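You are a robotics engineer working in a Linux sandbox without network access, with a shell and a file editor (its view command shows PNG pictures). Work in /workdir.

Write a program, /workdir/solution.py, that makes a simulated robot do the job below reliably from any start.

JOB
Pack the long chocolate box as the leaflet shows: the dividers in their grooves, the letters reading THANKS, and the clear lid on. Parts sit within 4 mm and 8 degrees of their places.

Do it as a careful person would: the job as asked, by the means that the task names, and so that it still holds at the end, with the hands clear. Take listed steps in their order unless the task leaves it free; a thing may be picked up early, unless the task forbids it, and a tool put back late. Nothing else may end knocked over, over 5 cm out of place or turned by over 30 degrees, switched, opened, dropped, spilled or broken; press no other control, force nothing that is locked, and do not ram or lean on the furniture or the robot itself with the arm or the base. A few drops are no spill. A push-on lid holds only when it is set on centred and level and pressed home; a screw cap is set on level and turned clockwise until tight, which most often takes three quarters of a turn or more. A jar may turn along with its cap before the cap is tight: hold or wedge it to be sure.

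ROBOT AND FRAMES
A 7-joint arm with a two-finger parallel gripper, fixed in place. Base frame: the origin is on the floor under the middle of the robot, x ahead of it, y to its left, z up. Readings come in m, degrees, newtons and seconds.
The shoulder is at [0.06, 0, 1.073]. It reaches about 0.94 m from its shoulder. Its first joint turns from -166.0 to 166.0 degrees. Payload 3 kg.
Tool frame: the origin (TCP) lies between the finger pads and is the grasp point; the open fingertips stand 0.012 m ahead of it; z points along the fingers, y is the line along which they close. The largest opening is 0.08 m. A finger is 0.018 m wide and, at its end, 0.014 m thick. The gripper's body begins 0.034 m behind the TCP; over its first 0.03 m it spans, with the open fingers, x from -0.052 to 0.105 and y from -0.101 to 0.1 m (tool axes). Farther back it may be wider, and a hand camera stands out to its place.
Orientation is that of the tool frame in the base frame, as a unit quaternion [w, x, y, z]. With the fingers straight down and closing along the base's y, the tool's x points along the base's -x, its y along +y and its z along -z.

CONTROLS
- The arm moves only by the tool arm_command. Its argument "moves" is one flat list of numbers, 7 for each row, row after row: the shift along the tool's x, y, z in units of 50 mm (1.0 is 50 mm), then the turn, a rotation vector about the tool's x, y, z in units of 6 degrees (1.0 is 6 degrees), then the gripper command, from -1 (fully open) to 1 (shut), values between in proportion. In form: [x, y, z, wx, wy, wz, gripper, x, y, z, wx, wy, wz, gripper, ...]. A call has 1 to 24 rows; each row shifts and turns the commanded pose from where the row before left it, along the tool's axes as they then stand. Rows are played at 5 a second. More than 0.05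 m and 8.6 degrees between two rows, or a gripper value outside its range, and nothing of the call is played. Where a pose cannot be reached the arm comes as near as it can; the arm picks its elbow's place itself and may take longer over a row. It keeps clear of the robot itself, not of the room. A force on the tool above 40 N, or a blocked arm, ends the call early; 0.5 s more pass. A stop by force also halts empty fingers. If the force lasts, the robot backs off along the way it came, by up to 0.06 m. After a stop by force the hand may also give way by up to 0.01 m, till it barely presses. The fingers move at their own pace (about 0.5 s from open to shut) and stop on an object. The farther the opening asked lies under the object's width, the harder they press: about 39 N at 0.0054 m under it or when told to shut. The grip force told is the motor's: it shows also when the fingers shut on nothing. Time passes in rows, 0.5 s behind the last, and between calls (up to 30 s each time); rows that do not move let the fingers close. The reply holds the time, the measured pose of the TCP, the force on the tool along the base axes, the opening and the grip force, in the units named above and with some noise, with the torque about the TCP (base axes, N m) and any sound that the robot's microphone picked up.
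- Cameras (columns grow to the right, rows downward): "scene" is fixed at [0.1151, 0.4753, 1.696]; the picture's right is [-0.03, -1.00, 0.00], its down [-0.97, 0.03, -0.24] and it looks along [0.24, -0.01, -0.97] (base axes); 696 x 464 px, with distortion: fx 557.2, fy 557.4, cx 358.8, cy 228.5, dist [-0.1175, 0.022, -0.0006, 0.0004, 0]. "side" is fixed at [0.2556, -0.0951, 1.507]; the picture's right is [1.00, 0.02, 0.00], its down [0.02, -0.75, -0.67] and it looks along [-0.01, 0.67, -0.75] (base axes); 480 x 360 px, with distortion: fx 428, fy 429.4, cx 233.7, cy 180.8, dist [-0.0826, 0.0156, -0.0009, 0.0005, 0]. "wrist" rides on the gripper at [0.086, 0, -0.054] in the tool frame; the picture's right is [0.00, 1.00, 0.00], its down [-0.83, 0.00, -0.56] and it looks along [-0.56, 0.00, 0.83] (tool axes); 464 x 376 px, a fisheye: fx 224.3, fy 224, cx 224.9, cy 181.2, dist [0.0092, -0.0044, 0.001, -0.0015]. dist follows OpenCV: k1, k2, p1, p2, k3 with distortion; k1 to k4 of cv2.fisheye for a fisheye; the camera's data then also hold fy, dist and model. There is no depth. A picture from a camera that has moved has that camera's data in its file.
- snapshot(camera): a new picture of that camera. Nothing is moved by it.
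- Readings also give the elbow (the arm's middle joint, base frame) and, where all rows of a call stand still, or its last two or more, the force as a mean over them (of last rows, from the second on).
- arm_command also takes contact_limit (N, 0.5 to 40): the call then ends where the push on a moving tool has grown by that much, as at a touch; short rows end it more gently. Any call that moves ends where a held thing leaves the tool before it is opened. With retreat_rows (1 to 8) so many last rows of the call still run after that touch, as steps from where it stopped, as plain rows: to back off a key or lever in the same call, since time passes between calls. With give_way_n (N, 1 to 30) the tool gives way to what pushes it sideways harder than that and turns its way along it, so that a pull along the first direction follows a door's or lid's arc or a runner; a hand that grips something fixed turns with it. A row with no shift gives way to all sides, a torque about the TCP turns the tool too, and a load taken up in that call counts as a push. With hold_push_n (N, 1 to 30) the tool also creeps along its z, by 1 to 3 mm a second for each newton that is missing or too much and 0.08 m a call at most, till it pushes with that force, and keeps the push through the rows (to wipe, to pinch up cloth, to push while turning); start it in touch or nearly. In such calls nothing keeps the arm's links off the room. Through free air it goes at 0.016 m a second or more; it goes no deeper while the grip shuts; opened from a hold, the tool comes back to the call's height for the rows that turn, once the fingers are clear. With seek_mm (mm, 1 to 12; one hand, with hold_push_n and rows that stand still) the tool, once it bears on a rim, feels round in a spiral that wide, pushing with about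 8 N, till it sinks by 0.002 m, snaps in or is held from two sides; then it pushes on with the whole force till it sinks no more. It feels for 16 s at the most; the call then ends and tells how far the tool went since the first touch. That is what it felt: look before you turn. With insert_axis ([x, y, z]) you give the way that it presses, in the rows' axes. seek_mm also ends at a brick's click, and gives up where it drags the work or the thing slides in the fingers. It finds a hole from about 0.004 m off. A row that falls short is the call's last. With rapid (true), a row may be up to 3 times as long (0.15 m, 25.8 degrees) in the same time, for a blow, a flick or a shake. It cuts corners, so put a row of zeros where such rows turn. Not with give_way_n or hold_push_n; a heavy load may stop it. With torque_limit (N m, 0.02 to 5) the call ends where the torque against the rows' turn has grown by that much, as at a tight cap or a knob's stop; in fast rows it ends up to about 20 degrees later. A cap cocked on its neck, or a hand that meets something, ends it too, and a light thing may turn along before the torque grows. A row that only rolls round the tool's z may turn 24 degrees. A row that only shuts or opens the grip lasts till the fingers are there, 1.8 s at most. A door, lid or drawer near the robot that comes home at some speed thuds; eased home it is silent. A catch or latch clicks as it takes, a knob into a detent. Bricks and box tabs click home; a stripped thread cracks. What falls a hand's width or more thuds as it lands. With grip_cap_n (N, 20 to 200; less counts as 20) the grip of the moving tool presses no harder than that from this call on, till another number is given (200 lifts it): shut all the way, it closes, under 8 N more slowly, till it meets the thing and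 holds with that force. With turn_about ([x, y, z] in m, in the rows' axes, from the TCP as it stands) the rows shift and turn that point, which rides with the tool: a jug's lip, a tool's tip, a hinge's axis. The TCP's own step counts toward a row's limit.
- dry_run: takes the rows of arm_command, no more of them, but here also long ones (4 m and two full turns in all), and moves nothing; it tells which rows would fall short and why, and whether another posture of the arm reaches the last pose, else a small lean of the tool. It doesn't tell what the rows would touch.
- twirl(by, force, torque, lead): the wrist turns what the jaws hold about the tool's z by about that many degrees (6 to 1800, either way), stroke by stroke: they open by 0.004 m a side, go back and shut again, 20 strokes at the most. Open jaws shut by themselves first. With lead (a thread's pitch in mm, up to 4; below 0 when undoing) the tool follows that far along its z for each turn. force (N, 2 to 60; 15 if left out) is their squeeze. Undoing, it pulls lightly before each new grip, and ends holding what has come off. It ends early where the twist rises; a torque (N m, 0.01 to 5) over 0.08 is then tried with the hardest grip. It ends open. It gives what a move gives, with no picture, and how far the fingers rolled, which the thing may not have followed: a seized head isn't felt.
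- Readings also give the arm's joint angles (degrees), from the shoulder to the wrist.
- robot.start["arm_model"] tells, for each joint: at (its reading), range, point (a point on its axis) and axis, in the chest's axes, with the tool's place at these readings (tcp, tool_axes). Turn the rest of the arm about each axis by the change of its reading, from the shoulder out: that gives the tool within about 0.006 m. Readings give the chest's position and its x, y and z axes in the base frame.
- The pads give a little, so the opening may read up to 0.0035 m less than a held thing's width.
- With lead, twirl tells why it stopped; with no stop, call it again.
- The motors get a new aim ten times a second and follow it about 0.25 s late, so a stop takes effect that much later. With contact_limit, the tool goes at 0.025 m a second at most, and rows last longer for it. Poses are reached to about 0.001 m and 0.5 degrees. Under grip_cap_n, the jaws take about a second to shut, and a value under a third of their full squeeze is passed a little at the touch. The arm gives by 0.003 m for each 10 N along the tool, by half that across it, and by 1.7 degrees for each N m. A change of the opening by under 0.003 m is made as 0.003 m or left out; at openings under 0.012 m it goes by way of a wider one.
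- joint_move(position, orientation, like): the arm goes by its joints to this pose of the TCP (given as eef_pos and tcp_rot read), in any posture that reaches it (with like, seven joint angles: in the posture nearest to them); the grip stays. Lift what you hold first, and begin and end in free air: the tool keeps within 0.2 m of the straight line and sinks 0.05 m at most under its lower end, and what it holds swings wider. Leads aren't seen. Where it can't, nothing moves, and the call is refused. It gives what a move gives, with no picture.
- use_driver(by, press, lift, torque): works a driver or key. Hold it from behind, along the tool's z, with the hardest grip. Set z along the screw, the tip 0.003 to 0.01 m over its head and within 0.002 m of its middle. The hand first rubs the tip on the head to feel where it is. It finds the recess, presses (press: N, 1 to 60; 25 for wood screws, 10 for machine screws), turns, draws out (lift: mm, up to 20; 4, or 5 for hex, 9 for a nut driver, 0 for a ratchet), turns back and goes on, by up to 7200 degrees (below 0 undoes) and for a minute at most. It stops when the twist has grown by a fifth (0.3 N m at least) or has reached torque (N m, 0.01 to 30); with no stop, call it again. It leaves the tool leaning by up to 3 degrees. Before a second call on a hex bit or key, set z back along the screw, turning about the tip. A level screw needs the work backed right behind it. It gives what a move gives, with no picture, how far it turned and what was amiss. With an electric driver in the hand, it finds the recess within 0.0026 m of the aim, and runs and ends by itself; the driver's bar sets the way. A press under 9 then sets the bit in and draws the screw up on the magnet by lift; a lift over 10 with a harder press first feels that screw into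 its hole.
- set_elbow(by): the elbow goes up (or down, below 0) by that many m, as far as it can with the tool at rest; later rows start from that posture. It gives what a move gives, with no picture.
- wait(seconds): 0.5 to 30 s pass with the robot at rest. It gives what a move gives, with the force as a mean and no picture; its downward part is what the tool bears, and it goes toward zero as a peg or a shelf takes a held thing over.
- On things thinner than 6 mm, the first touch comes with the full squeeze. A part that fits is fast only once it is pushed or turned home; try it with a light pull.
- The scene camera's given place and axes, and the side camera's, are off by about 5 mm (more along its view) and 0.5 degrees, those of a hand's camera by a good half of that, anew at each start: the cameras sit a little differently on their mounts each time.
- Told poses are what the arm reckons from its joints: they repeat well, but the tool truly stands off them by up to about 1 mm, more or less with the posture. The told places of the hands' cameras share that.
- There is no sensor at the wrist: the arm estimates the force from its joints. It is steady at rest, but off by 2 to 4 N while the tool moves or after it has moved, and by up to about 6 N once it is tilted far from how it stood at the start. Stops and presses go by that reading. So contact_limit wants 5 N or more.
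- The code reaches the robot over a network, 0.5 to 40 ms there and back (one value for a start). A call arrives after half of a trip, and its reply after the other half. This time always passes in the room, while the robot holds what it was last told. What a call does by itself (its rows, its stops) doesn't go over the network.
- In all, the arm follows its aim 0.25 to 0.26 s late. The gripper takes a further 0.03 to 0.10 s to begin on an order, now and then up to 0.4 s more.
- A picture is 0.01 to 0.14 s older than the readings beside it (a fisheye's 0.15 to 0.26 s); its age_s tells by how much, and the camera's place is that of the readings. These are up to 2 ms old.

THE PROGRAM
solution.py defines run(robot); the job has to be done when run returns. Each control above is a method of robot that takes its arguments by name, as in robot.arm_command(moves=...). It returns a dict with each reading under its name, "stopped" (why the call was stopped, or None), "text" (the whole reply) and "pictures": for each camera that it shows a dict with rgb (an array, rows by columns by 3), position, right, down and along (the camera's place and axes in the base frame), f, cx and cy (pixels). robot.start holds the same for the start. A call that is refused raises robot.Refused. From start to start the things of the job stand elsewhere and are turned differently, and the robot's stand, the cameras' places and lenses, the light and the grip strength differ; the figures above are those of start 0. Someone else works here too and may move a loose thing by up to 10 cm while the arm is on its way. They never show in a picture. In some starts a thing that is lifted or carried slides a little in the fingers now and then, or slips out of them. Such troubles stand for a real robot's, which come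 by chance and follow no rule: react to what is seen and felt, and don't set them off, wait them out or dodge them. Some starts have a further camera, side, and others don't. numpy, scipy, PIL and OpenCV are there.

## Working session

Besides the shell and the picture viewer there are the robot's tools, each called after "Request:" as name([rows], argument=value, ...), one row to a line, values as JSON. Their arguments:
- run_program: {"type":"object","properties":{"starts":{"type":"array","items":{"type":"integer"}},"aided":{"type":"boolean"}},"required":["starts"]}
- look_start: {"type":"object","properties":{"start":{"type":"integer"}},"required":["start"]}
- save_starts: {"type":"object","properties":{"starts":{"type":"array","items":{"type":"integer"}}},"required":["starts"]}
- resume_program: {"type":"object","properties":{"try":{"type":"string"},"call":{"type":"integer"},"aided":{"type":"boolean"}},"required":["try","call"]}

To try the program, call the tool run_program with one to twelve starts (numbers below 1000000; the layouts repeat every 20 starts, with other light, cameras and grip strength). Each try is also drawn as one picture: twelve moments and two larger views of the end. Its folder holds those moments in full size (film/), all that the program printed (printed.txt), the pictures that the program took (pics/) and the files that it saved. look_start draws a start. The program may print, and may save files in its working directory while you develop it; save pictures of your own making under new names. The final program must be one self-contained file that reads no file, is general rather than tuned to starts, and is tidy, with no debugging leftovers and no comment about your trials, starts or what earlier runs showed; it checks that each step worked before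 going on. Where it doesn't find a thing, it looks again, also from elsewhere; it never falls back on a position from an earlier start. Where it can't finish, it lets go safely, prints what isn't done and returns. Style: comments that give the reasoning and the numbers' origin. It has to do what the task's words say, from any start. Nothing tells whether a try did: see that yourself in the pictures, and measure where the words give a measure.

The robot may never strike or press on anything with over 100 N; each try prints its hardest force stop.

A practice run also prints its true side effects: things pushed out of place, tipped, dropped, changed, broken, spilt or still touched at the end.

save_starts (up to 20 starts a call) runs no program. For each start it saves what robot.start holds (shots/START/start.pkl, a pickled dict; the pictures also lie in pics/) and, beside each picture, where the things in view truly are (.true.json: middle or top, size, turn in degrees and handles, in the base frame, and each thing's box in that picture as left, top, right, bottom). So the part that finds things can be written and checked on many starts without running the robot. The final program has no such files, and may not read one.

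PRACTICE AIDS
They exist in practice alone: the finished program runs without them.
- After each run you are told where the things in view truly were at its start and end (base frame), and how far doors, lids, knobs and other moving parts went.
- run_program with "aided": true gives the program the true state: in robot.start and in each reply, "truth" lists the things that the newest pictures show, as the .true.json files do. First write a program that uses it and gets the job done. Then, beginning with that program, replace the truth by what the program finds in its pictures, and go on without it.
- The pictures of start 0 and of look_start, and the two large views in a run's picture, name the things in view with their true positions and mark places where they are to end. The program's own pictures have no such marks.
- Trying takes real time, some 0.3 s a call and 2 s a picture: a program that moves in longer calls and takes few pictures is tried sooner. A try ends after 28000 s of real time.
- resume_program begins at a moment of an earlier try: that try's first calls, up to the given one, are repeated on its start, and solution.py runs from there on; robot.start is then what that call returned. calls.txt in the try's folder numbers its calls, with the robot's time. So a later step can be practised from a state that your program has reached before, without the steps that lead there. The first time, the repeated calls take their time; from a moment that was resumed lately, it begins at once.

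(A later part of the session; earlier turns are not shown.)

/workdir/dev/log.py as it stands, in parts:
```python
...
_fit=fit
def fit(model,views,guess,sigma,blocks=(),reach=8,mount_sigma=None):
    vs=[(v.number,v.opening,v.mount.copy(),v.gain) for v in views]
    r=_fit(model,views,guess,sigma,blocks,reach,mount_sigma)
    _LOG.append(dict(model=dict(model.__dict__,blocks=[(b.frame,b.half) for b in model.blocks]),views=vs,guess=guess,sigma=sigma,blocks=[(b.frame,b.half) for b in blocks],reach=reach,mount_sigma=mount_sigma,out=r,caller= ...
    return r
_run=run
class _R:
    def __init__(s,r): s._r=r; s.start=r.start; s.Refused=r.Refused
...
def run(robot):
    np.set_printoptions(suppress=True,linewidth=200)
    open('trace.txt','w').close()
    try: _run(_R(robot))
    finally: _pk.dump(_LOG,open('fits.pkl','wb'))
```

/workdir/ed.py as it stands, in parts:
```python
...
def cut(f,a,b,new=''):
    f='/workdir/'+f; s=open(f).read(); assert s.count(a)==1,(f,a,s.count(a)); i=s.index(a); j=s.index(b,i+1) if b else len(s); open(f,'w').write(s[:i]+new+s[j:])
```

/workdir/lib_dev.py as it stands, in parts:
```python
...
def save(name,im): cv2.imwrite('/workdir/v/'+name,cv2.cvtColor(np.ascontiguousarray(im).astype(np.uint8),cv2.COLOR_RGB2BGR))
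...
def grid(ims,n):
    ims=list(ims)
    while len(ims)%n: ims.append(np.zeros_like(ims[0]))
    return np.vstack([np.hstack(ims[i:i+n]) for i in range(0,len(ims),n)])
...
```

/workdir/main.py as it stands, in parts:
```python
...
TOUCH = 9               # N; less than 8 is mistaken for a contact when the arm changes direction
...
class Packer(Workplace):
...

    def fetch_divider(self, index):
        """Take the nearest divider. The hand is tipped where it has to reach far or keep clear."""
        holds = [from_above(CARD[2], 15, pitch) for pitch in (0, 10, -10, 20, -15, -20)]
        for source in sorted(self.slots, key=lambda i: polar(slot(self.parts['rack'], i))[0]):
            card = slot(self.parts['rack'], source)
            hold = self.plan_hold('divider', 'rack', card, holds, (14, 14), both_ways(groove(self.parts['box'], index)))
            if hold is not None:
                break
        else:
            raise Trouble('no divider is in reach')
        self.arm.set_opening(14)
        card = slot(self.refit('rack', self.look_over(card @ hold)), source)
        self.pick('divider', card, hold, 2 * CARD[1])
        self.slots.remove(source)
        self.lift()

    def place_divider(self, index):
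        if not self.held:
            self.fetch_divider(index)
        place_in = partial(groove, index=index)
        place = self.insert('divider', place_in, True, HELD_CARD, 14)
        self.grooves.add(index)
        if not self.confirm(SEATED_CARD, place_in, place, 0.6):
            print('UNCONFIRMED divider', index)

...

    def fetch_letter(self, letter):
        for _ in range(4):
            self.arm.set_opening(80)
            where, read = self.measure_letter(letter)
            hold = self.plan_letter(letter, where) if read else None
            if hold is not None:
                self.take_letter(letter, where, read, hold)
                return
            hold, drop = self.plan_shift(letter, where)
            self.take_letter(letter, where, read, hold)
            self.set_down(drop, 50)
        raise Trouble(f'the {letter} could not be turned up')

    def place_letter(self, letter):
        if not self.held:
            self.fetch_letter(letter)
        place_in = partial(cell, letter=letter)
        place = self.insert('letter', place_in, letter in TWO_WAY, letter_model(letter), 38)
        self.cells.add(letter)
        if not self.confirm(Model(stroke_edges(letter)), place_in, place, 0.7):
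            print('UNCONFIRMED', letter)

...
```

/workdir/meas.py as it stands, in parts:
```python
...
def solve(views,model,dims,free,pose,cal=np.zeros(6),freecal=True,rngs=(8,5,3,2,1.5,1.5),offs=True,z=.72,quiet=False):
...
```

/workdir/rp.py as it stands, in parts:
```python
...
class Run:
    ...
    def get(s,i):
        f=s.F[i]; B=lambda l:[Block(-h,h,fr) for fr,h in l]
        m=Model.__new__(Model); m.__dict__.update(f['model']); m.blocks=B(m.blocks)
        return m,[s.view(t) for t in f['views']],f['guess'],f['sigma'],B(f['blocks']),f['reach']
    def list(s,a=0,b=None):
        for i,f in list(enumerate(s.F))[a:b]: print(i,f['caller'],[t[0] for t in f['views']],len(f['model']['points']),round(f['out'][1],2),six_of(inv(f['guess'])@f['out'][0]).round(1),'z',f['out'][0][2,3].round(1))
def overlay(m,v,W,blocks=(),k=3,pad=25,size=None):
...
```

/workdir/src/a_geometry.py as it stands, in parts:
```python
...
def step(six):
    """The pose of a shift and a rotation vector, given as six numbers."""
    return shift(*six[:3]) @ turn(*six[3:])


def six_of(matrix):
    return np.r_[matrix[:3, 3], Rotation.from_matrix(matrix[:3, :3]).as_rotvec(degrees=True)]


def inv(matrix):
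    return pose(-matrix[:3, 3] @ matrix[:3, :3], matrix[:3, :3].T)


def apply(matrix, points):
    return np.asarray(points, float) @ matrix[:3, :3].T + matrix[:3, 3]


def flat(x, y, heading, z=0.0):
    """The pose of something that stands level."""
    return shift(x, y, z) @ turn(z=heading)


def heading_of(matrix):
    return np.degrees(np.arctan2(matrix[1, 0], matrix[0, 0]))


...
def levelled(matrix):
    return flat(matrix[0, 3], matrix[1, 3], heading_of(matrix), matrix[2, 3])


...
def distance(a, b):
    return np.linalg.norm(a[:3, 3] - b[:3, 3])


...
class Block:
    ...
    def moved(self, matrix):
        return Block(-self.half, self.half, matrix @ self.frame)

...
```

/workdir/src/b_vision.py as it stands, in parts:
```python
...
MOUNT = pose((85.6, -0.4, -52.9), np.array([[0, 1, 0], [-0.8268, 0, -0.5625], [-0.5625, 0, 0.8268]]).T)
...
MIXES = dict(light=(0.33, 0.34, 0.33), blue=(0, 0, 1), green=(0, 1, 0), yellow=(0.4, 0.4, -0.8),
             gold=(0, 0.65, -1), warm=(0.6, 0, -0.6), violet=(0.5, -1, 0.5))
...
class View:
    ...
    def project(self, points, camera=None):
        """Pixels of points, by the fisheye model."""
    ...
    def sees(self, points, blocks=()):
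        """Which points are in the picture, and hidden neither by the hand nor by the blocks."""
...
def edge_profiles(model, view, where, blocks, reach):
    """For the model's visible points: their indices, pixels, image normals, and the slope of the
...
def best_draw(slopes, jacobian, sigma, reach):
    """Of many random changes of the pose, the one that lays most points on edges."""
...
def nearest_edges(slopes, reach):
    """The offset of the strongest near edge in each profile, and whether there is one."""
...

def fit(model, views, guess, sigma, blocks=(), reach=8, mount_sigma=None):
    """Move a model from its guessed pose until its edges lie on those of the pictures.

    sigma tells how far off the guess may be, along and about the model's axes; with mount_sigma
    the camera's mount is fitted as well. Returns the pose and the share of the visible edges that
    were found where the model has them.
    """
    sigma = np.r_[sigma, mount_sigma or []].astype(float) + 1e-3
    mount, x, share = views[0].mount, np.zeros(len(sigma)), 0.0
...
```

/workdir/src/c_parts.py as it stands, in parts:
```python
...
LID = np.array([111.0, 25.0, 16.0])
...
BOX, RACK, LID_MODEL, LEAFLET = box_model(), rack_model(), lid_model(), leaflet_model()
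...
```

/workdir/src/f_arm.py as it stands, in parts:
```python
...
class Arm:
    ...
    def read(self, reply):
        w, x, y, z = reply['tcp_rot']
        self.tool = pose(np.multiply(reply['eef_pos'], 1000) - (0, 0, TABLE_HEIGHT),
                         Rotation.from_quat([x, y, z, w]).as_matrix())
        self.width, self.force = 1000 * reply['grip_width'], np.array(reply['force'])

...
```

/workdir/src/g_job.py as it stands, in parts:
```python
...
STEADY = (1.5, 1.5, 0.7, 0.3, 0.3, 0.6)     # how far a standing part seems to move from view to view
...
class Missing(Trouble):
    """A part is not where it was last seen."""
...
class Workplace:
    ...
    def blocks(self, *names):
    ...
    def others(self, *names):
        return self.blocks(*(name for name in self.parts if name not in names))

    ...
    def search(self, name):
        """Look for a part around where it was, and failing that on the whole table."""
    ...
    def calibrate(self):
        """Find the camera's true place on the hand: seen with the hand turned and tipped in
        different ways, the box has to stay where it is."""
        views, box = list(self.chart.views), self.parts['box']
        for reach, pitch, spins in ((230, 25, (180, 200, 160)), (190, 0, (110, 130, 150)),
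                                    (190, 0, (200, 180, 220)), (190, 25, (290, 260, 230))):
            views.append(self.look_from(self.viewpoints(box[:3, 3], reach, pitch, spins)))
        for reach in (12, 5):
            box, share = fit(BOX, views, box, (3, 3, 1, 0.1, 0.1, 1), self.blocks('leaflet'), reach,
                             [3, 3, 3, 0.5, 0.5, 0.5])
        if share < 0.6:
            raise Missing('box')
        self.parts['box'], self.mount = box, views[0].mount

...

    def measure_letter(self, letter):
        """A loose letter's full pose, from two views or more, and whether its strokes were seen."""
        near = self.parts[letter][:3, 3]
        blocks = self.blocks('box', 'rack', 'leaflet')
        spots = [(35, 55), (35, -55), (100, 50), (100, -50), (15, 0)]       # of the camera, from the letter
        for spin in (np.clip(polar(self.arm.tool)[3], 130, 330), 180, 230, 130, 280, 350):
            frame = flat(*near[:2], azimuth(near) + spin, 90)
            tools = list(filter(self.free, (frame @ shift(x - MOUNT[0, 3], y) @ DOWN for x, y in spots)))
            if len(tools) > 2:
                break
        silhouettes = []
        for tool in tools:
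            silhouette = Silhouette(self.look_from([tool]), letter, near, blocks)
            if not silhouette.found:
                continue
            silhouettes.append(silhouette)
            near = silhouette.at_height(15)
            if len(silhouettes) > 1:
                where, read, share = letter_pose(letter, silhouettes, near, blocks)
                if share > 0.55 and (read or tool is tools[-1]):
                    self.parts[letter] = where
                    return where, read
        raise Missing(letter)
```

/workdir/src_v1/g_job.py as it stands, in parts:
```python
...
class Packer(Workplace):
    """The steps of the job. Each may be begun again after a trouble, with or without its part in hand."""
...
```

View /workdir/runs/013_start4/film.png

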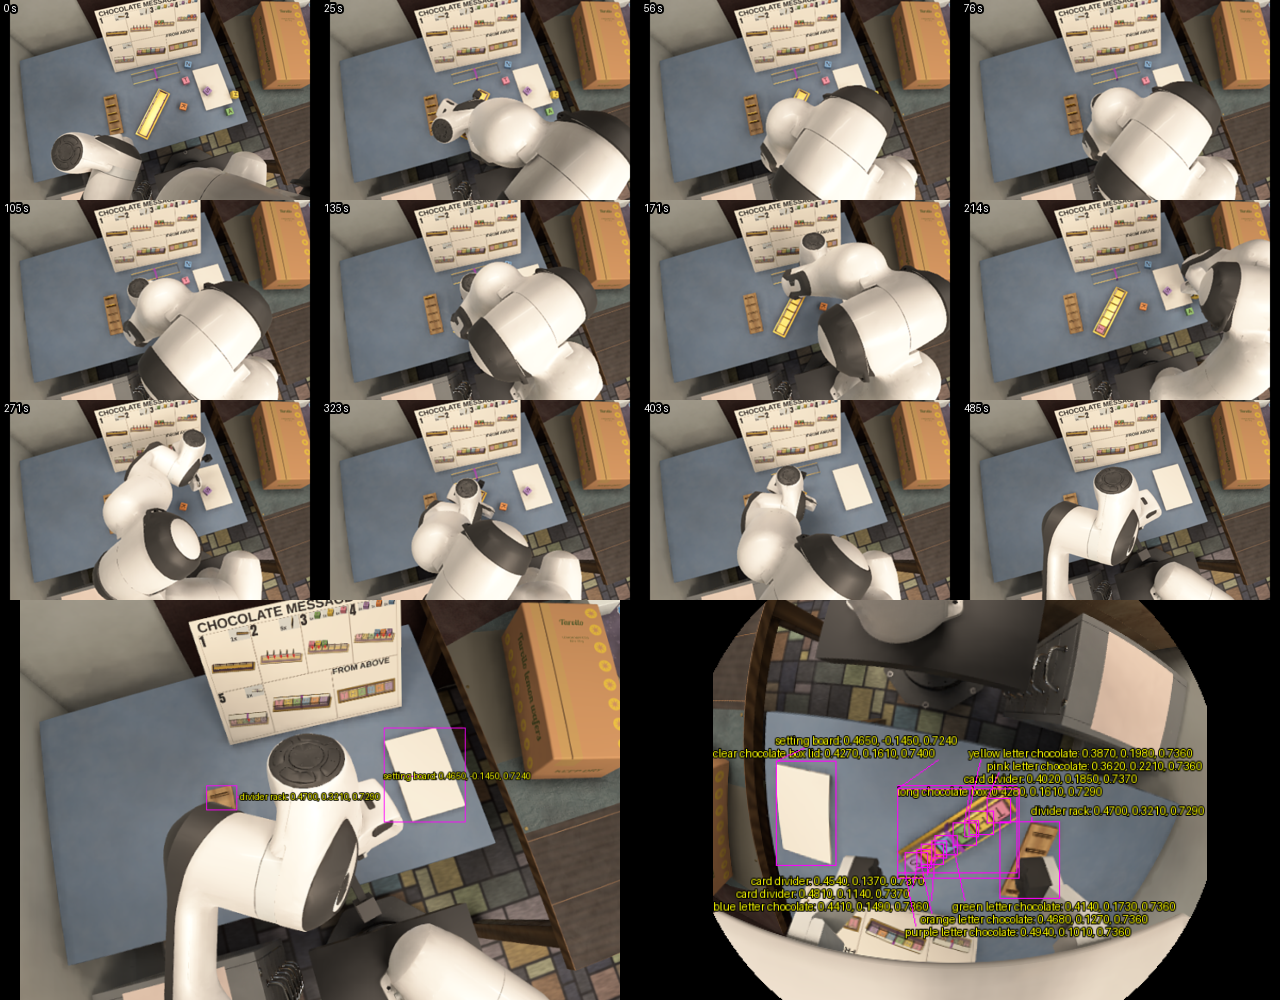

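```bash
cd /workdir && cat > ls.py <<'E'
import sys,re
from rp import *
# ls.py run [pattern] [a] [b]
r=Run(sys.argv[1]); pat=sys.argv[2] if len(sys.argv)>2 else ''
a,b=(int(x) for x in (sys.argv[3:]+['0','9999'][len(sys.argv[3:]):]))
for i,f in list(enumerate(r.F))[a:b]:
    c='/'.join(f['caller'].split('/')[-2:])
    if re.search(pat,c): print(i,c,'p'+','.join(str(t[0]) for t in f['views']),f"{f['out'][1]:.2f}",' '.join(f'{x:.1f}' for x in six_of(inv(f['guess'])@f['out'][0])))
E
cat > tr.sh <<'E'
#!/bin/bash
# tr.sh run first last
grep -v dry_run /workdir/runs/$1/trace.txt | paste -sd' ' | sed 's/ \([0-9]* pic[0-9]\)/\n\1/g' | sed 's/arm_command //; s/  */ /g; s/rows=0 t=None.*//; s/place_[a-z]*\///; s/: the force on the tool changed by as much as was asked[^m]*mm[^m]*/ TOUCH /; s/look_over\/look_from/lo/; s/\/move//' | awk -v a=$2 -v b=$3 '$1>=a && $1<=b' | cut -c1-220
E
chmod +x tr.sh; python ls.py 013_start4 '' 8 | cut -c1-100 | paste - - | column -t -s$'\t'
```

```text
bash: column: command not found
```

```bash
cd /workdir && python ls.py 013_start4 '' 4 | sed 's/place_divider/pd/; s/place_letter/pl/; s/fetch_divider/fd/; s/measure_letter/ml/; s/fetch_letter/fl/' | paste - - ; ./tr.sh 013_start4 56 90
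```

```text
4 find_leaflet/find p1,2,3 0.97 2.3 -4.5 4.4 -0.0 0.0 0.7	5 find_box/find p1,2,3 0.76 1.2 -1.6 0.4 -0.0 0.0 0.2
6 find_rack/find p1,2,3 1.00 1.6 1.7 1.2 0.0 0.0 0.8	7 find_lid/find p1,2,3 0.58 0.4 1.8 -0.4 -0.0 -0.0 -0.4
8 fd/refit p8 1.00 -0.7 0.0 0.1 -0.0 0.0 -0.1	9 insert/refit p9 0.70 -0.2 1.0 -1.3 -0.3 -0.0 0.0
10 insert/check_grip p9 1.00 -0.8 2.9 -0.3 -0.0 -1.9 0.3	11 confirm/refit p10 0.89 0.6 -0.0 -1.1 0.3 0.1 -0.6
12 pd/confirm p10 0.85 0.4 0.3 -0.5 1.0 0.1 1.7	13 fd/refit p11 0.64 -0.4 0.8 0.2 0.0 -0.0 -0.0
14 insert/refit p12 0.80 0.3 -0.4 -0.9 0.1 0.1 0.1	15 insert/check_grip p12 0.81 -0.2 2.8 -0.0 -0.0 0.1 0.3
16 confirm/refit p13 0.80 0.9 1.2 -1.0 -0.0 0.1 -0.8	17 pd/confirm p13 0.81 0.3 -0.4 -0.6 0.1 -1.0 0.9
18 fd/refit p14 0.64 -0.8 -0.0 -1.2 -0.1 -0.1 0.0	19 insert/refit p15 0.86 -0.4 -0.9 -1.1 0.1 0.1 0.1
20 insert/check_grip p15 0.77 0.1 2.8 -4.0 0.0 -1.0 0.3	21 insert/refit p16 0.77 0.3 0.5 -1.6 -0.1 0.3 0.1
22 insert/check_grip p16 1.00 -0.7 0.1 3.9 -0.0 1.1 0.0	23 insert/refit p17 0.84 0.8 3.2 -1.1 -0.2 0.2 0.4
24 insert/check_grip p17 1.00 -0.1 -0.0 -0.2 0.0 0.4 -0.0	25 confirm/refit p18 0.84 -0.1 -0.9 -0.7 0.0 0.0 -0.2
26 pd/confirm p18 0.81 -0.1 0.1 -0.6 -0.7 0.1 1.6	27 fd/refit p19 0.82 0.5 2.8 -1.2 -0.0 -0.0 0.2
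28 insert/refit p20 0.73 0.2 0.0 -1.1 -0.1 0.1 0.2	29 insert/check_grip p20 1.00 -0.8 2.9 0.4 -0.0 -0.8 0.3
30 confirm/refit p21 0.81 0.8 -0.0 -0.6 -0.1 0.2 0.3	31 pd/confirm p21 0.85 0.1 0.3 -1.3 2.3 0.5 -0.3
32 fd/refit p22 1.00 0.1 3.2 -1.1 -0.1 0.1 0.3	33 insert/refit p23 0.81 -0.1 0.1 -0.8 -0.1 0.2 0.1
34 insert/check_grip p23 1.00 -0.6 2.9 0.0 -0.0 -1.1 0.3	35 confirm/refit p24 0.83 -0.6 -0.6 -0.5 0.1 0.2 0.1
36 pd/confirm p24 0.93 0.4 1.1 -0.0 0.3 2.0 2.2	37 ml/letter_pose p25,26 0.96 -0.3 -0.3 -0.3 -1.2 -1.1 -0.2
38 fl/take_letter p27 1.00 -4.3 -2.2 -0.0 -0.0 -0.5 -1.0	39 insert/refit p28 0.86 -4.9 -1.2 0.2 0.1 -0.3 -0.2
40 insert/check_grip p28 0.86 -0.4 -2.9 -0.9 0.0 0.0 0.2	41 confirm/refit p29 0.82 -0.2 0.1 0.4 0.2 -0.2 0.0
42 pl/confirm p29 1.00 -0.8 -0.2 0.3 0.6 -0.7 -0.3	43 ml/letter_pose p30,31 0.76 0.3 0.3 0.6 -2.3 -3.1 -0.2
44 fl/take_letter p32 0.87 -1.3 2.6 0.2 -0.3 0.0 -0.0	45 insert/refit p33 0.75 -0.5 5.8 -0.5 -0.1 -0.1 0.0
46 insert/check_grip p33 0.74 0.8 3.1 -0.4 -0.5 2.2 -1.5	47 confirm/refit p34 0.84 1.0 0.9 -0.5 -0.1 0.1 0.3
48 pl/confirm p34 1.00 -0.9 0.1 0.7 0.1 -0.1 -0.4	49 ml/letter_pose p35,36 0.95 0.1 0.3 -0.3 -1.2 0.8 0.2
50 fl/take_letter p37 0.80 -0.6 0.8 -0.0 0.0 0.8 0.1	51 insert/refit p38 0.95 0.1 -0.4 -0.5 -0.1 -0.1 0.1
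52 insert/check_grip p38 0.78 1.1 3.2 -0.2 -0.1 -0.4 -0.4	53 confirm/refit p39 0.85 -0.8 -0.1 -0.7 0.0 0.1 -0.0
54 pl/confirm p39 1.00 0.1 0.2 1.0 -0.7 0.3 0.9	55 ml/letter_pose p40,41 0.97 -0.4 0.1 1.0 0.3 -0.2 0.3
56 fl/take_letter p42 0.91 -3.0 5.8 -0.6 -0.8 -0.1 -0.7	57 ml/letter_pose p43,44 0.92 0.1 -0.3 -0.2 -0.3 1.4 -0.3
58 fl/take_letter p45 0.86 -0.7 4.6 -0.1 -0.1 0.9 -0.1	59 insert/refit p46 0.93 0.2 -0.1 -0.4 0.0 0.1 0.0
60 insert/check_grip p46 0.82 0.8 3.3 -0.1 0.0 0.9 -0.1	61 confirm/refit p47 0.81 -0.6 0.7 -0.8 -0.2 0.1 -0.1
62 pl/confirm p47 1.00 0.5 -0.1 0.3 -0.8 -0.2 -0.2	63 ml/letter_pose p48,49 0.73 -0.2 0.3 1.0 -2.3 8.1 -0.0
64 fl/take_letter p50 0.25 3.1 2.5 -0.1 0.1 0.1 1.0	65 ml/letter_pose p53,54 0.95 0.4 0.1 1.3 1.7 -3.4 -0.4
66 fl/take_letter p55 0.83 0.6 0.4 -0.0 -0.0 0.2 -0.3	67 insert/refit p56 0.95 0.5 -0.9 -0.6 -0.1 0.1 0.6
68 insert/check_grip p56 0.84 1.1 3.0 -2.6 0.0 -0.7 0.1	69 confirm/refit p57 0.84 -0.3 0.1 -0.4 -0.3 0.3 -0.6
70 pl/confirm p57 1.00 -0.3 1.1 1.1 -0.9 2.5 1.0	71 ml/letter_pose p58,59 0.94 0.1 -0.5 0.6 -2.3 3.3 0.3
72 fl/take_letter p60 0.88 -4.5 -0.2 -0.3 0.1 -0.2 -0.1	73 insert/refit p61 0.80 -0.2 0.1 -0.1 -0.1 0.4 0.0
74 insert/check_grip p61 0.84 0.4 -3.1 -0.9 0.0 -1.2 -0.1	75 confirm/refit p62 0.80 -0.1 0.1 -0.3 -0.3 0.1 -0.0
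76 pl/confirm p62 1.00 -0.8 -0.2 -0.1 -0.7 -2.1 1.4	77 find_leaflet/find p63,64,65 0.97 -1.1 -2.1 3.3 -0.0 -0.0 0.9
78 find_box/find p63,64,65 0.66 -0.7 -2.9 0.1 -0.0 0.0 0.3	79 find_rack/find p63,64,65 1.00 4.1 0.1 0.2 0.0 0.0 1.3
80 find_lid/find p63,64,65 0.57 0.4 1.8 -1.1 -0.0 -0.0 -0.3	81 slide_lid/refit p66 0.89 -0.5 -0.4 -1.7 -0.0 0.1 0.1
82 place_lid/refit p67 0.78 0.5 5.3 -1.1 0.0 0.0 1.3	83 insert/refit p68 0.67 -0.5 6.0 -0.4 -0.2 -0.2 -0.2
84 insert/check_grip p68 0.75 -0.2 2.9 0.2 -0.0 0.5 0.1	85 confirm/refit p69 0.41 -0.4 3.1 -0.2 -0.2 -0.0 0.2
86 find_box/find p70,71 0.43 1.8 0.2 1.9 0.0 0.0 0.2	
56 pic12 insert rows=16 t=76.0 p=[0.3951, 0.1754, 0.7477] f=[-0.3, 1.4, 1.1] w=0.0016 miss [ 0.2 -0.2 -0.3 0. -0.2 -0. ]
57 pic12 insert/release/set_opening rows=2 t=77.2 p=[0.3951, 0.1754, 0.7477] f=[-0.5, 1.4, 0.9] w=0.0145 
58 pic12 insert/release/lift rows=5 t=78.7 p=[0.3949, 0.1757, 0.7957] f=[1.0, 0.9, 0.6] w=0.0145 miss [-0.1 0.3 -0.7 0. 0. 0. ]
60 pic12 confirm/lo/go rows=3 t=79.9 p=[0.4552, 0.1885, 0.7955] f=[1.2, 0.4, 0.1] w=0.0145 miss [-0.2 -0.7 0.2 0. 0. 0. ]
61 pic13 snapshot confirm/lo 
62 pic13 fetch_divider/set_opening rows=2 t=81.0 p=[0.4549, 0.1885, 0.7955] f=[0.9, 0.4, 0.0] w=0.0145 
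64 pic13 fetch_divider/lo/go rows=9 t=83.3 p=[0.465, 0.3694, 0.7947] f=[0.0, 0.4, 0.8] w=0.0145 miss [ 0. 0.3 0.3 -0.1 0.2 0.1]
65 pic14 snapshot fetch_divider/lo 
66 pic14 fetch_divider/pick rows=4 t=84.8 p=[0.4633, 0.32, 0.7758] f=[-0.2, 0.5, 1.2] w=0.0145 miss [ 0.3 -0. 0. -0. -0.2 0.3]
67 pic14 fetch_divider/pick rows=6 t=86.5 p=[0.4637, 0.3202, 0.752] f=[-0.2, 0.2, 1.4] w=0.0145 miss [ 0. -0.4 -0.2 0. 0. -0.3]
68 pic14 fetch_divider/pick/set_opening rows=2 t=87.8 p=[0.4637, 0.3201, 0.7519] f=[0.0, 0.1, 1.4] w=0.0014 
69 pic14 fetch_divider/lift rows=4 t=89.2 p=[0.4637, 0.3205, 0.7951] f=[0.5, 1.9, -0.3] w=0.0014 miss [-0.4 0. -0.1 0. 0. 0. ]
71 pic14 insert/lo/go rows=7 t=91.2 p=[0.4588, 0.1862, 0.7953] f=[0.0, 0.2, 0.1] w=0.0014 miss [ 0.3 -0.1 -0.3 0.3 -0. -0. ]
72 pic15 snapshot insert/lo 
73 pic15 insert rows=4 t=92.6 p=[0.4236, 0.1531, 0.7813] f=[0.2, 2.2, -0.5] w=0.0014 miss [ 0.4 -0.2 -0.3 -0.1 -0.1 0.3]
74 pic15 insert rows=2 t=93.6 p=[0.4236, 0.154, 0.7705] f=[0.0, -0.1, 2.2] w=0.0014 miss [-0.4 0.4 0.4 -0.1 -0. -0.4]
75 pic15 insert rows=17 t=97.1 p=[0.4244, 0.1538, 0.7595] f=[0.3, 0.6, 0.7] w=0.0014 stopped in row 15 TOUCH miss [-1.3 -0.3 -8.4 -0.1 0.5 0. ]
76 pic15 insert/lift rows=4 t=98.4 p=[0.4235, 0.1535, 0.7949] f=[-0.4, -0.7, 0.2] w=0.0014 miss [0.8 0.4 0.1 0. 0. 0. ]
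78 pic15 insert/lo/go rows=3 t=99.6 p=[0.4569, 0.1881, 0.7946] f=[-1.3, 0.2, 0.6] w=0.0014 miss [-0.8 -0.4 0.4 0.2 0.1 0.1]
79 pic16 snapshot insert/lo 
80 pic16 insert rows=4 t=101.1 p=[0.4229, 0.1522, 0.7763] f=[-0.5, 1.9, 0.8] w=0.0014 miss [ 0.7 -0.1 0.5 -0. -0.2 0.2]
81 pic16 insert rows=2 t=102.0 p=[0.4234, 0.1528, 0.7667] f=[-0.1, 0.8, 1.2] w=0.0014 miss [-0. -0.1 -0. 0.2 0.1 0.2]
82 pic16 insert rows=17 t=104.6 p=[0.4252, 0.1542, 0.7581] f=[-0.2, -0.2, 0.0] w=0.0014 stopped in row 11 TOUCH miss [ -2. -0.4 -11.5 0.1 5.7 -0.2]
83 pic16 insert/lift rows=4 t=106.0 p=[0.4254, 0.1539, 0.7947] f=[-0.5, 1.0, -0.8] w=0.0014 miss [ 0.1 -0.4 0.3 0. 0. 0. ]
85 pic16 insert/lo/go rows=3 t=107.1 p=[0.4559, 0.1884, 0.7954] f=[0.8, 0.0, 0.5] w=0.0014 miss [-0.4 0.6 -0.4 -0.1 -0. -0.3]
86 pic17 snapshot insert/lo 
87 pic17 insert rows=4 t=108.6 p=[0.4262, 0.1545, 0.7771] f=[-0.7, -0.4, 1.0] w=0.0014 miss [-0.1 -0.1 0.3 -0. -0.4 0.2]
88 pic17 insert rows=2 t=109.5 p=[0.4264, 0.1549, 0.7673] f=[1.2, 0.6, -0.1] w=0.0014 miss [-0.5 0. 0. -0.2 0.3 0.1]
89 pic17 insert rows=16 t=113.4 p=[0.4258, 0.1548, 0.7481] f=[-1.4, 0.7, 2.5] w=0.0014 stopped in row 16 TOUCH miss [ 0.3 0.4 -0.8 -0. 0.1 -0. ]
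90 pic17 insert/release/set_opening rows=2 t=114.5 p=[0.4258, 0.1548, 0.7481] f=[-1.2, 0.9, 1.4] w=0.0145 
```

```bash
cd /workdir && python ls.py 013_start4 '' 0 4; python ls.py 013_start7 '' 0 12; cat > t.py <<'E'
from rp import *
for d in ('011_start4','013_start4','011_start7','013_start7'):
    r=Run(d); print(d,six_of(inv(MOUNT)@r.F[-1]['views'][0][2]).round(2))
r=Run('013_start4')
m,vs,g,s,b,_=r.get(3); mt=r.F[9]['views'][0][2]
for v in vs: v.mount=mt
save('a.png',grid([overlay(m,v,r.F[3]['out'][0],b,2.6,size=(520,420)) for v in vs[1:]],3))
print([(i,six_of(inv(MOUNT)@r.F[i]['views'][0][2]).round(2)) for i in (2,3)])
E
python t.py
```

```text
0 find_leaflet/find p1,2,3 0.97 0.5 -0.9 2.4 -0.0 -0.0 0.9
1 find_box/find p1,2,3 0.75 -0.5 -1.7 -0.8 -0.0 0.0 0.2
2 survey/calibrate p1,2,3,4,5,6,7 0.71 0.2 1.7 0.5 0.1 0.1 0.1
3 survey/calibrate p1,2,3,4,5,6,7 0.71 -0.0 0.0 0.0 0.1 0.0 0.0
0 find_leaflet/find p1,2,3 0.99 2.3 6.4 -1.1 -0.0 0.0 -0.2
1 find_box/find p1,2,3 0.68 3.4 -8.3 -5.3 -0.0 -0.0 -1.3
2 survey/calibrate p1,2,3,4,5,6,7 0.78 -3.1 -2.1 5.9 0.0 -0.1 0.3
3 survey/calibrate p1,2,3,4,5,6,7 0.79 -0.0 -0.0 0.3 0.0 -0.0 0.0
4 find_leaflet/find p1,2,3 0.93 2.5 1.7 3.2 -0.0 0.0 -0.2
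5 find_box/find p1,2,3 0.70 3.0 -8.1 -0.8 -0.0 -0.0 -1.2
6 find_rack/find p1,2,3 0.93 2.7 1.0 -0.5 -0.0 0.0 -0.7
7 find_lid/find p1,2,3 0.57 0.5 1.4 -2.7 -0.0 0.0 0.6
8 fetch_divider/refit p8 1.00 1.8 -1.0 0.2 0.0 0.0 0.2
9 insert/refit p9 0.78 0.5 -0.3 0.4 -0.2 0.2 0.5
10 insert/check_grip p9 1.00 -0.6 -0.0 -0.0 -0.0 -0.4 -0.0
11 confirm/refit p10 0.78 0.7 -0.7 0.3 -0.1 0.3 -0.4
011_start4 [ 1.41  0.71  0.14 -0.26  0.44  0.02]
013_start4 [-0.95 -1.98 -0.37 -0.53  0.24  0.07]
011_start7 [-0.53  1.25 -5.25 -0.13  0.4  -0.31]
013_start7 [-0.14  0.81 -4.32 -0.16  0.35 -0.21]
[(2, array([0., 0., 0., 0., 0., 0.])), (3, array([-0.95, -1.99, -0.32, -0.52,  0.24,  0.07]))]
```

View /workdir/v/a.png

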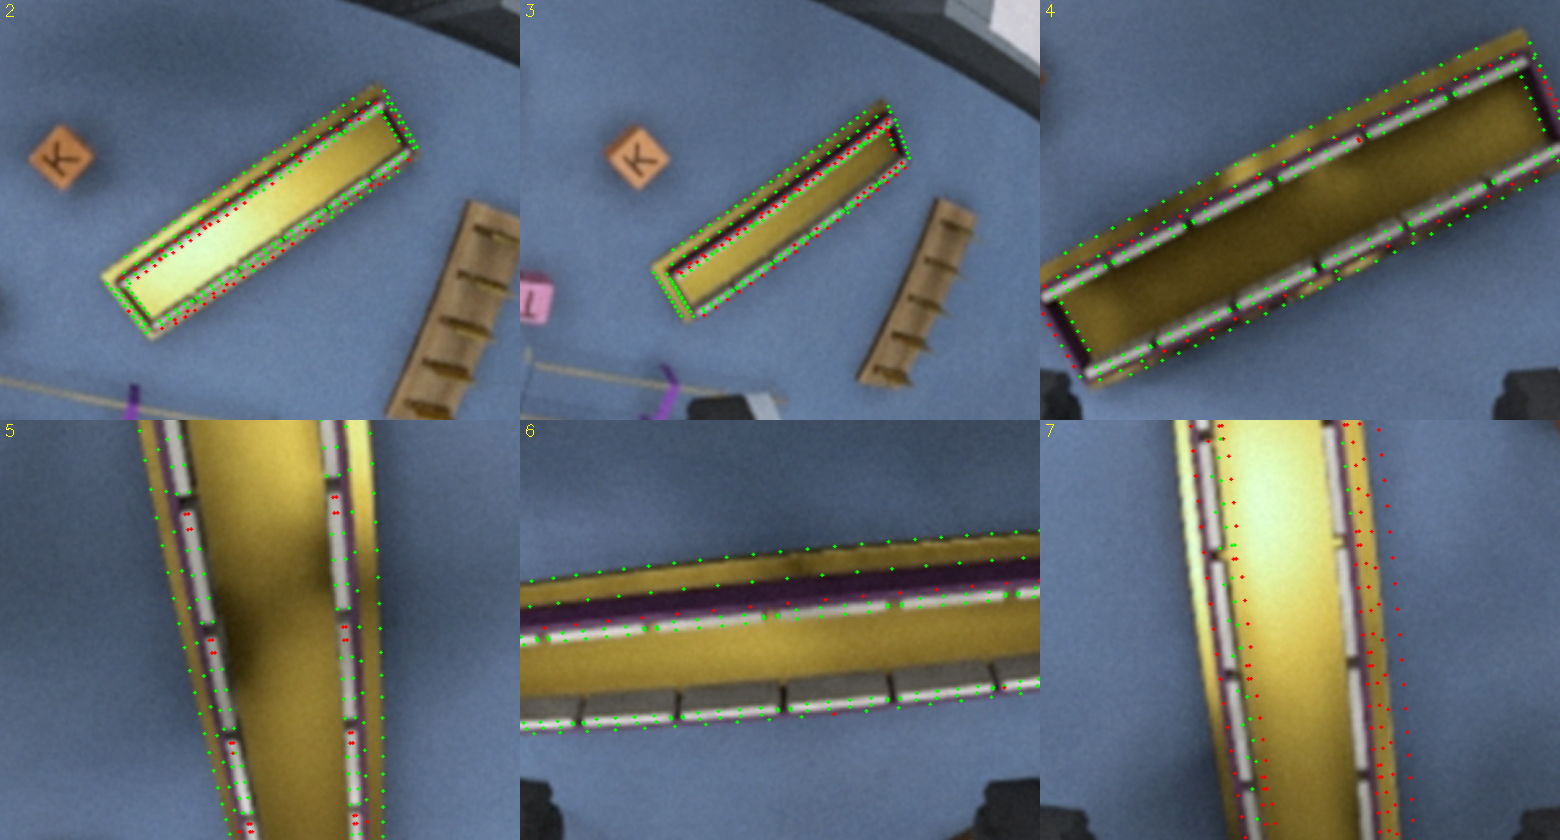

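```bash
cd /workdir && python ls.py 013_start7 '' 12 | paste - -; cat > t.py <<'E'
from rp import *
r=Run('013_start7'); r4=Run('013_start4')
idx=[i for i,f in enumerate(r.F) if f['out'][1]<.5 and 'refit' in f['caller']]
ims=[]
for rr,i in [(r,i) for i in idx]+[(r4,85),(r4,84)]:
    m,vs,g,s,b,_=rr.get(i); ims.append(overlay(m,vs[0],rr.F[i]['out'][0],b,1.7))
save('a.png',grid(ims,2))
E
python t.py
```

```text
12 place_divider/confirm p10 0.81 0.6 1.1 -0.0 1.4 5.2 2.4	13 fetch_divider/refit p11 0.98 -0.2 0.4 -0.2 -0.0 -0.0 -0.0
14 insert/refit p12 0.75 -0.3 -0.1 0.7 -0.2 0.3 0.2	15 insert/check_grip p12 1.00 -0.7 -0.0 0.5 -0.0 -0.4 -0.0
16 confirm/refit p13 0.78 0.4 -0.2 0.8 -0.1 0.2 -0.5	17 place_divider/confirm p13 0.81 0.6 1.3 -0.0 1.1 4.1 2.3
18 fetch_divider/refit p14 1.00 0.3 -0.4 -0.2 0.0 -0.1 0.2	19 insert/refit p15 0.61 -0.4 -0.3 0.2 -0.0 -0.2 0.1
20 insert/check_grip p15 1.00 -1.0 -0.0 0.5 -0.0 -0.9 -0.0	21 confirm/refit p16 0.74 0.6 -0.2 1.7 -0.1 0.2 0.2
22 place_divider/confirm p16 0.81 0.6 0.6 -1.0 0.5 1.5 2.6	23 fetch_divider/refit p17 1.00 -0.1 0.4 -0.4 -0.2 -0.4 0.1
24 insert/refit p18 0.44 -2.0 -0.6 -1.2 0.2 0.3 -0.8	25 find_box/find p19,20 0.83 1.7 -2.6 1.8 -0.0 -0.0 -1.3
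26 insert/refit p21 0.45 0.6 0.5 0.8 0.1 -0.1 0.2	27 find_box/find p22,23 0.79 0.7 -3.4 1.0 -0.0 -0.0 -1.2
28 insert/refit p24 0.64 0.6 0.2 0.6 -0.1 0.1 0.1	29 insert/check_grip p24 1.00 -0.8 -0.0 0.5 -0.0 -0.4 -0.0
30 confirm/refit p25 0.74 0.1 -0.6 1.1 -0.2 0.3 0.2	31 place_divider/confirm p25 0.81 0.8 0.6 -0.6 0.9 2.7 2.9
```

View /workdir/v/a.png

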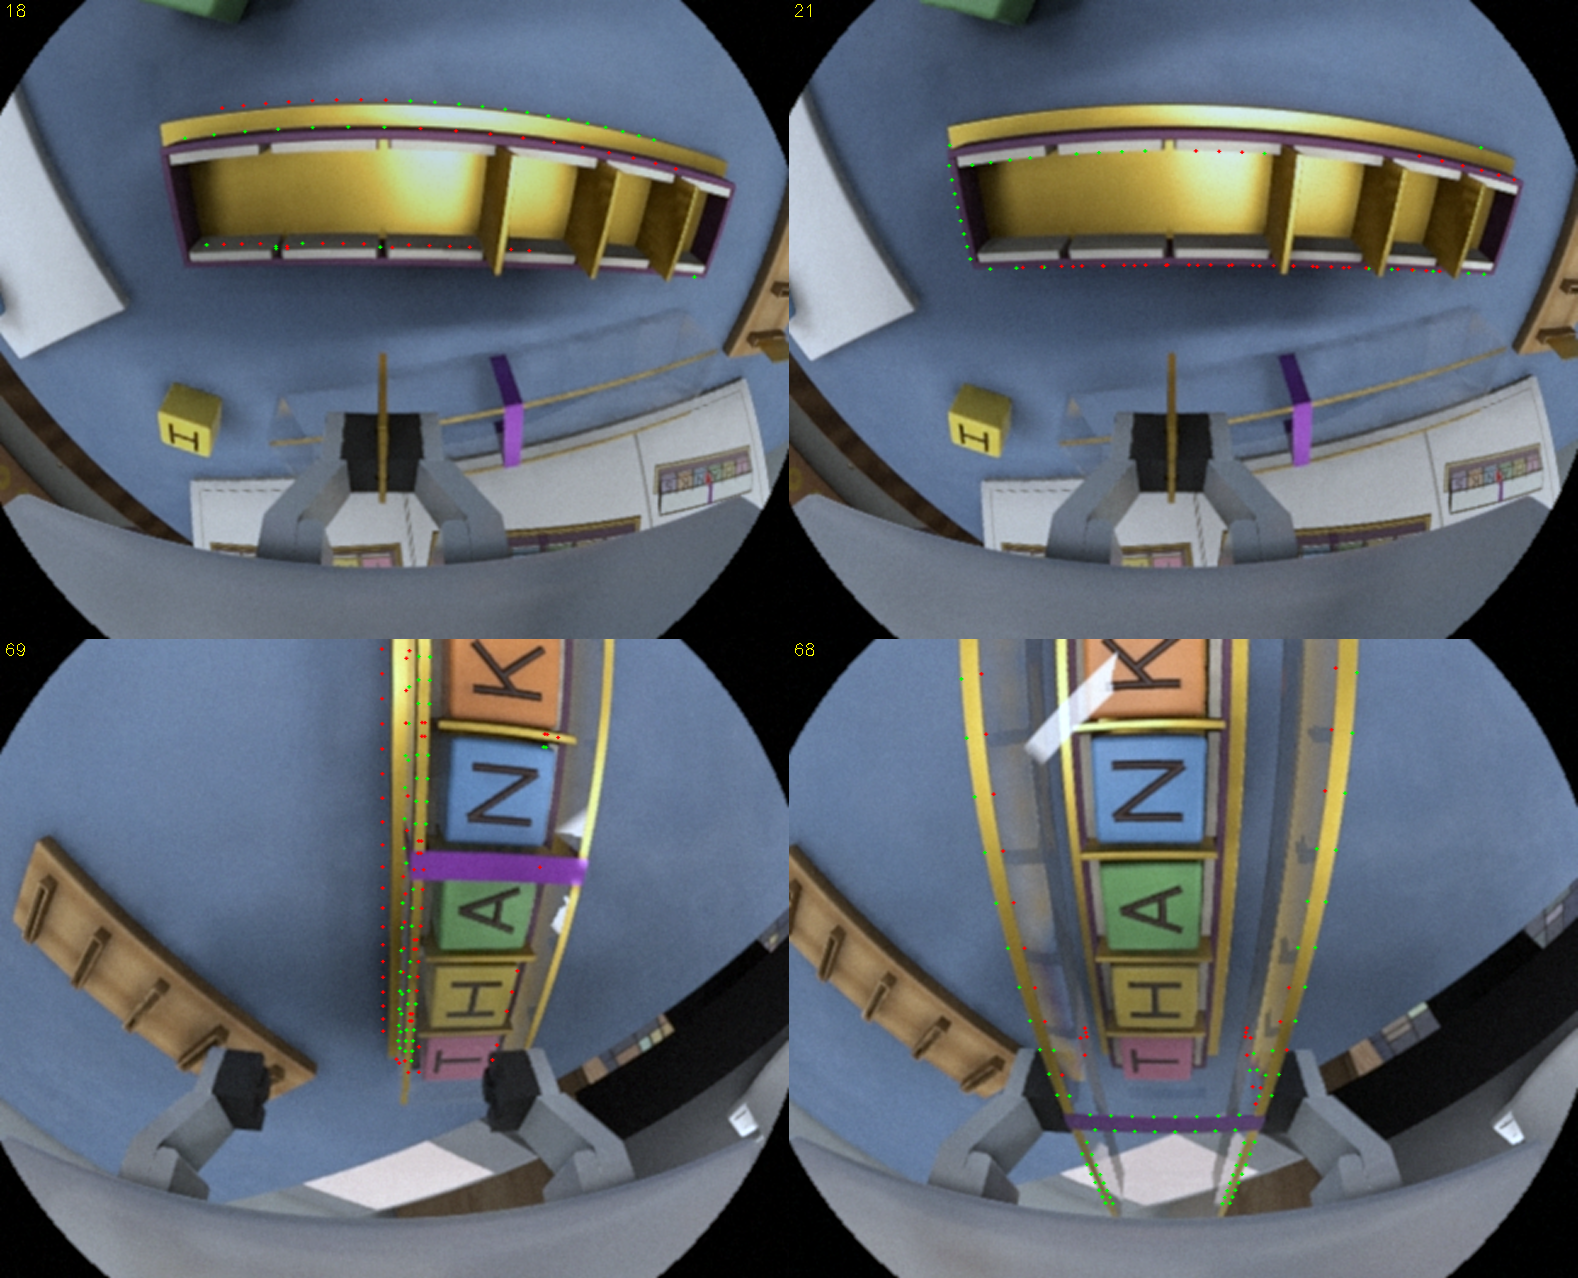

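```bash
cd /workdir && cat > t.py <<'E'
from ed import *
cut('src/b_vision.py','def fit(model',None,'''def fit(model, views, guess, sigma, blocks=(), reach=8):
    """Move a model from its guessed pose until its edges lie on those of the pictures.

    sigma tells how far off the guess may be, along and about the model's axes. Returns the pose
    and the share of the visible edges that were found where the model has them.
    """
    sigma, x, share = np.add(sigma, 1e-3), np.zeros(6), 0.0
    for stage, reach in enumerate((reach, 3, 2, 1.5, 1.5)):
        slopes, jacobian, by_hue = [], [], []
        for view in views:
            index, pixels, normals, profile = edge_profiles(model, view, guess @ step(x), blocks, reach)
            nudged = [view.project(apply(guess @ step(x + nudge), model.points[index])) for nudge in 0.01 * np.eye(6)]
            slopes.append(profile)
            jacobian.append(((nudged - pixels) * normals).sum(2).T / 0.01)
            by_hue += [name not in MIXES for name in model.names[index]]
        slopes, jacobian = np.vstack(slopes), np.vstack(jacobian)
        if len(slopes) < 6:
            return guess, 0.0
        if stage == 0:
            x = best_draw(slopes, jacobian, sigma, reach)
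            continue
        # Blur makes the brighter side's hue spread, by some 0.7 px: one more unknown, lest the
        # size of an outline be mistaken for its distance.
        jacobian, spread, start = np.column_stack([jacobian, by_hue]), np.r_[sigma, 0.7], np.r_[x, 0]
        offsets, found = nearest_edges(slopes, reach)
        change = np.zeros(7)
        for _ in range(6):      # least squares with Cauchy weights; an edge is good to 0.5 px
            misses = offsets - jacobian @ change
            weights = found / (1 + (3 * misses / reach) ** 2) / 0.5 ** 2
            change = np.linalg.solve(jacobian.T * weights @ jacobian + np.diag(spread ** -2),
                                     jacobian.T @ (weights * offsets) - start / spread ** 2)
        x = x + change[:6]
        share = np.mean(found & (np.abs(misses) < 0.9))
    return guess @ step(x), share


def fit_mount(model, views, sightings, guess):
    """The camera's mount and a level model's pose that best explain where each view alone has it."""
    points = [model.points[view.sees(apply(seen, model.points))][::5] for view, seen in zip(views, sightings)]
    pixels = [view.project(apply(seen, own)) for view, seen, own in zip(views, sightings, points)]
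    # The mount is told to some 3 mm and 0.3 degrees, and the table's height is known.
    sigma = np.array([3, 3, 3, 0.3, 0.3, 0.3, 10, 10, 0.5, 0.05, 0.05, 2])

    def misses(x):
        mount, where = MOUNT @ step(x[:6]), guess @ step(x[6:])
        # The arm's own errors shift all points of a view alike, so each counts for little.
        return np.concatenate([(view.project(apply(where, own), view.tool @ mount) - seen).ravel() / 3
                               for view, own, seen in zip(views, points, pixels)] + [x / sigma])
    x = least_squares(misses, np.zeros(12), loss='soft_l1').x
    return MOUNT @ step(x[:6]), guess @ step(x[6:])
''')
cut('src/g_job.py','        for reach in (12, 5):','    def measure_letter','''        for sigma, reach in (((4, 4, 3, 0.5, 0.5, 1), 12), ((1.5, 1.5, 1.5, 0.4, 0.4, 0.4), 4)):
            fits = [fit(BOX, [view], box, sigma, self.blocks('leaflet'), reach) for view in views]
            good = [(view, where) for view, (where, share) in zip(views, fits) if share > 0.5]
            if len(good) < 5:
                raise Missing('box')
            mount, box = fit_mount(BOX, *zip(*good), flat(*box[:2, 3], heading_of(box)))
            for view in views:
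                view.mount = mount
        self.parts['box'], self.mount = box, mount

    def refit(self, name, view):
        """Measure the box, the rack or the lid again; it has to be about where it was."""
        model, height, least = dict(box=(BOX, 0, 0.55), rack=(RACK, 0, 0.6), lid=(LID_MODEL, LID[2], 0.45))[name]
        last = self.parts[name]
        if name != 'lid':       # what it holds hides some of its edges, and goes along with it
            model = copy.copy(model)
            model.blocks = [block.moved(inv(last)) for block in self.blocks(name)]
        where, share = fit(model, [view], flat(*last[:2, 3], heading_of(last), height), STEADY,
                           self.others(name, 'lid'), 10)
        if share < least:
            raise Missing(name)
        self.parts[name] = levelled(where)
        return self.parts[name]

''')
s=open('dev/log.py').read()
s=s.replace(',reach=8,mount_sigma=None',',reach=8').replace(',reach,mount_sigma)',',reach)').replace('mount_sigma=mount_sigma,','')
s=s.replace("_run=run\n","""_STATE=[]
_att=Packer.attempt
def attempt(self,action,*a):
    _STATE.append(dict(call=_CALL[0],what=(action.__name__,*a),parts=dict(self.parts),grooves=set(self.grooves),cells=set(self.cells),slots=set(self.slots),mount=self.mount,tool=self.arm.tool,bare=self.bare,centre=self.centre))
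    return _att(self,action,*a)
Packer.attempt=attempt
_run=run
""").replace("finally: _pk.dump(_LOG,open('fits.pkl','wb'))","finally: _pk.dump(_LOG,open('fits.pkl','wb')); _pk.dump(_STATE,open('state.pkl','wb'))")
open('dev/log.py','w').write(s)
E
python t.py; python build.py log; cat > t.py <<'E'
from rp import *
import time
for d in ('011_start4','013_start4','011_start7','013_start7'):
    r=Run(d); i=[i for i,f in enumerate(r.F) if 'calibrate' in f['caller']][0]
    m,views,box,s,b,_=r.get(i); t=time.time()
    for sigma, reach in (((4, 4, 3, 0.5, 0.5, 1), 12), ((1.5, 1.5, 1.5, 0.4, 0.4, 0.4), 4)):
        fits = [fit(BOX, [view], box, sigma, b, reach) for view in views]
        good = [(view, where) for view, (where, share) in zip(views, fits) if share > 0.5]
        mount, box = fit_mount(BOX, *zip(*good), flat(*box[:2, 3], heading_of(box)))
        for view in views: view.mount = mount
        print(d,[round(s,2) for _,s in fits],six_of(inv(MOUNT)@mount).round(2),box[:3,3].round(1))
    print('    ',*[(w[:3,3]-box[:3,3]).round(1) for w,_ in fits],round(time.time()-t,1))
    i=[i for i,f in enumerate(r.F) if 'check_grip' in f['caller']][0]
    m,vs,g,s,b,_=r.get(i); v=vs[0]; v.mount=mount; v.hand=[]; print('    grip',six_of(inv(g)@fit(m,[v],g,s,b,10)[0]).round(1))
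E
python t.py
```

```text
011_start4 [np.float64(0.91), np.float64(0.79), np.float64(0.64), np.float64(0.87), np.float64(0.95), np.float64(0.9), np.float64(0.93)] [ 1.47  0.78  0.35 -0.2   0.41  0.05] [419.1 150.    0.2]
011_start4 [np.float64(0.9), np.float64(0.79), np.float64(0.66), np.float64(0.87), np.float64(0.95), np.float64(0.9), np.float64(0.93)] [ 1.44  0.74  0.34 -0.21  0.42  0.05] [419.1 150.    0.2]
     [-0.6 -0.   1.8] [-0.1 -0.6  1.8] [-0.3 -1.2  1.5] [-0.3  0.1  0.5] [ 0.3 -0.1  0. ] [ 0.2  0.2 -0.5] [0.1 0.2 0.2] 0.7
    grip [-1.2  0.3  0.  -0.  -0.9  0. ]
013_start4 [np.float64(0.9), np.float64(0.8), np.float64(0.65), np.float64(0.86), np.float64(0.94), np.float64(0.9), np.float64(0.94)] [ 1.62  0.9   0.5  -0.16  0.35  0.09] [419.3 149.8  -0.1]
013_start4 [np.float64(0.9), np.float64(0.8), np.float64(0.69), np.float64(0.86), np.float64(0.94), np.float64(0.91), np.float64(0.94)] [ 1.6   0.88  0.49 -0.17  0.35  0.09] [419.3 149.8  -0.1]
     [-0.7  0.3  2.1] [-0.2 -0.6  1.6] [-0.3 -0.9  1.1] [ 0.3 -0.2  0.2] [ 0.1  0.1 -0. ] [ 0.1  0.3 -0.5] [0.  0.1 0.3] 0.6
    grip [-2.2  0.3  1.  -0.1 -4.1  0. ]
011_start7 [np.float64(0.67), np.float64(0.64), np.float64(0.71), np.float64(0.9), np.float64(0.9), np.float64(0.87), np.float64(0.92)] [-0.65  0.77 -4.23 -0.13  0.4  -0.27] [354.3 545.7   0.5]
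011_start7 [np.float64(0.69), np.float64(0.64), np.float64(0.72), np.float64(0.91), np.float64(0.91), np.float64(0.88), np.float64(0.92)] [-0.67  0.76 -4.22 -0.13  0.41 -0.27] [354.3 545.7   0.5]
     [-0.5  0.   0.3] [ 0.5 -0.8  1.3] [ 0.2 -1.   0.4] [-0.2 -0.2  0.6] [ 0.1 -0.1 -0.1] [-0.   0.5 -0. ] [ 0.2 -0.1  0.2] 0.7
    grip [-0.7  0.4 -0.1 -0.  -0.1  0. ]
013_start7 [np.float64(0.68), np.float64(0.64), np.float64(0.65), np.float64(0.89), np.float64(0.91), np.float64(0.86), np.float64(0.92)] [-0.43  0.62 -3.75 -0.14  0.41 -0.14] [354.3 545.8   0.1]
013_start7 [np.float64(0.69), np.float64(0.65), np.float64(0.68), np.float64(0.91), np.float64(0.91), np.float64(0.87), np.float64(0.93)] [-0.44  0.61 -3.73 -0.14  0.41 -0.14] [354.3 545.8   0.1]
     [-0.8  0.6  0.3] [ 0.8 -1.2  1.8] [ 0.6 -1.1  0. ] [-0.3 -0.2  0.5] [-0.2  0.2 -0.1] [ 0.6  0.7 -0.5] [-0.1 -0.3  0.3] 0.6
    grip [-0.7  0.2 -0.5 -0.  -0.7  0. ]
```

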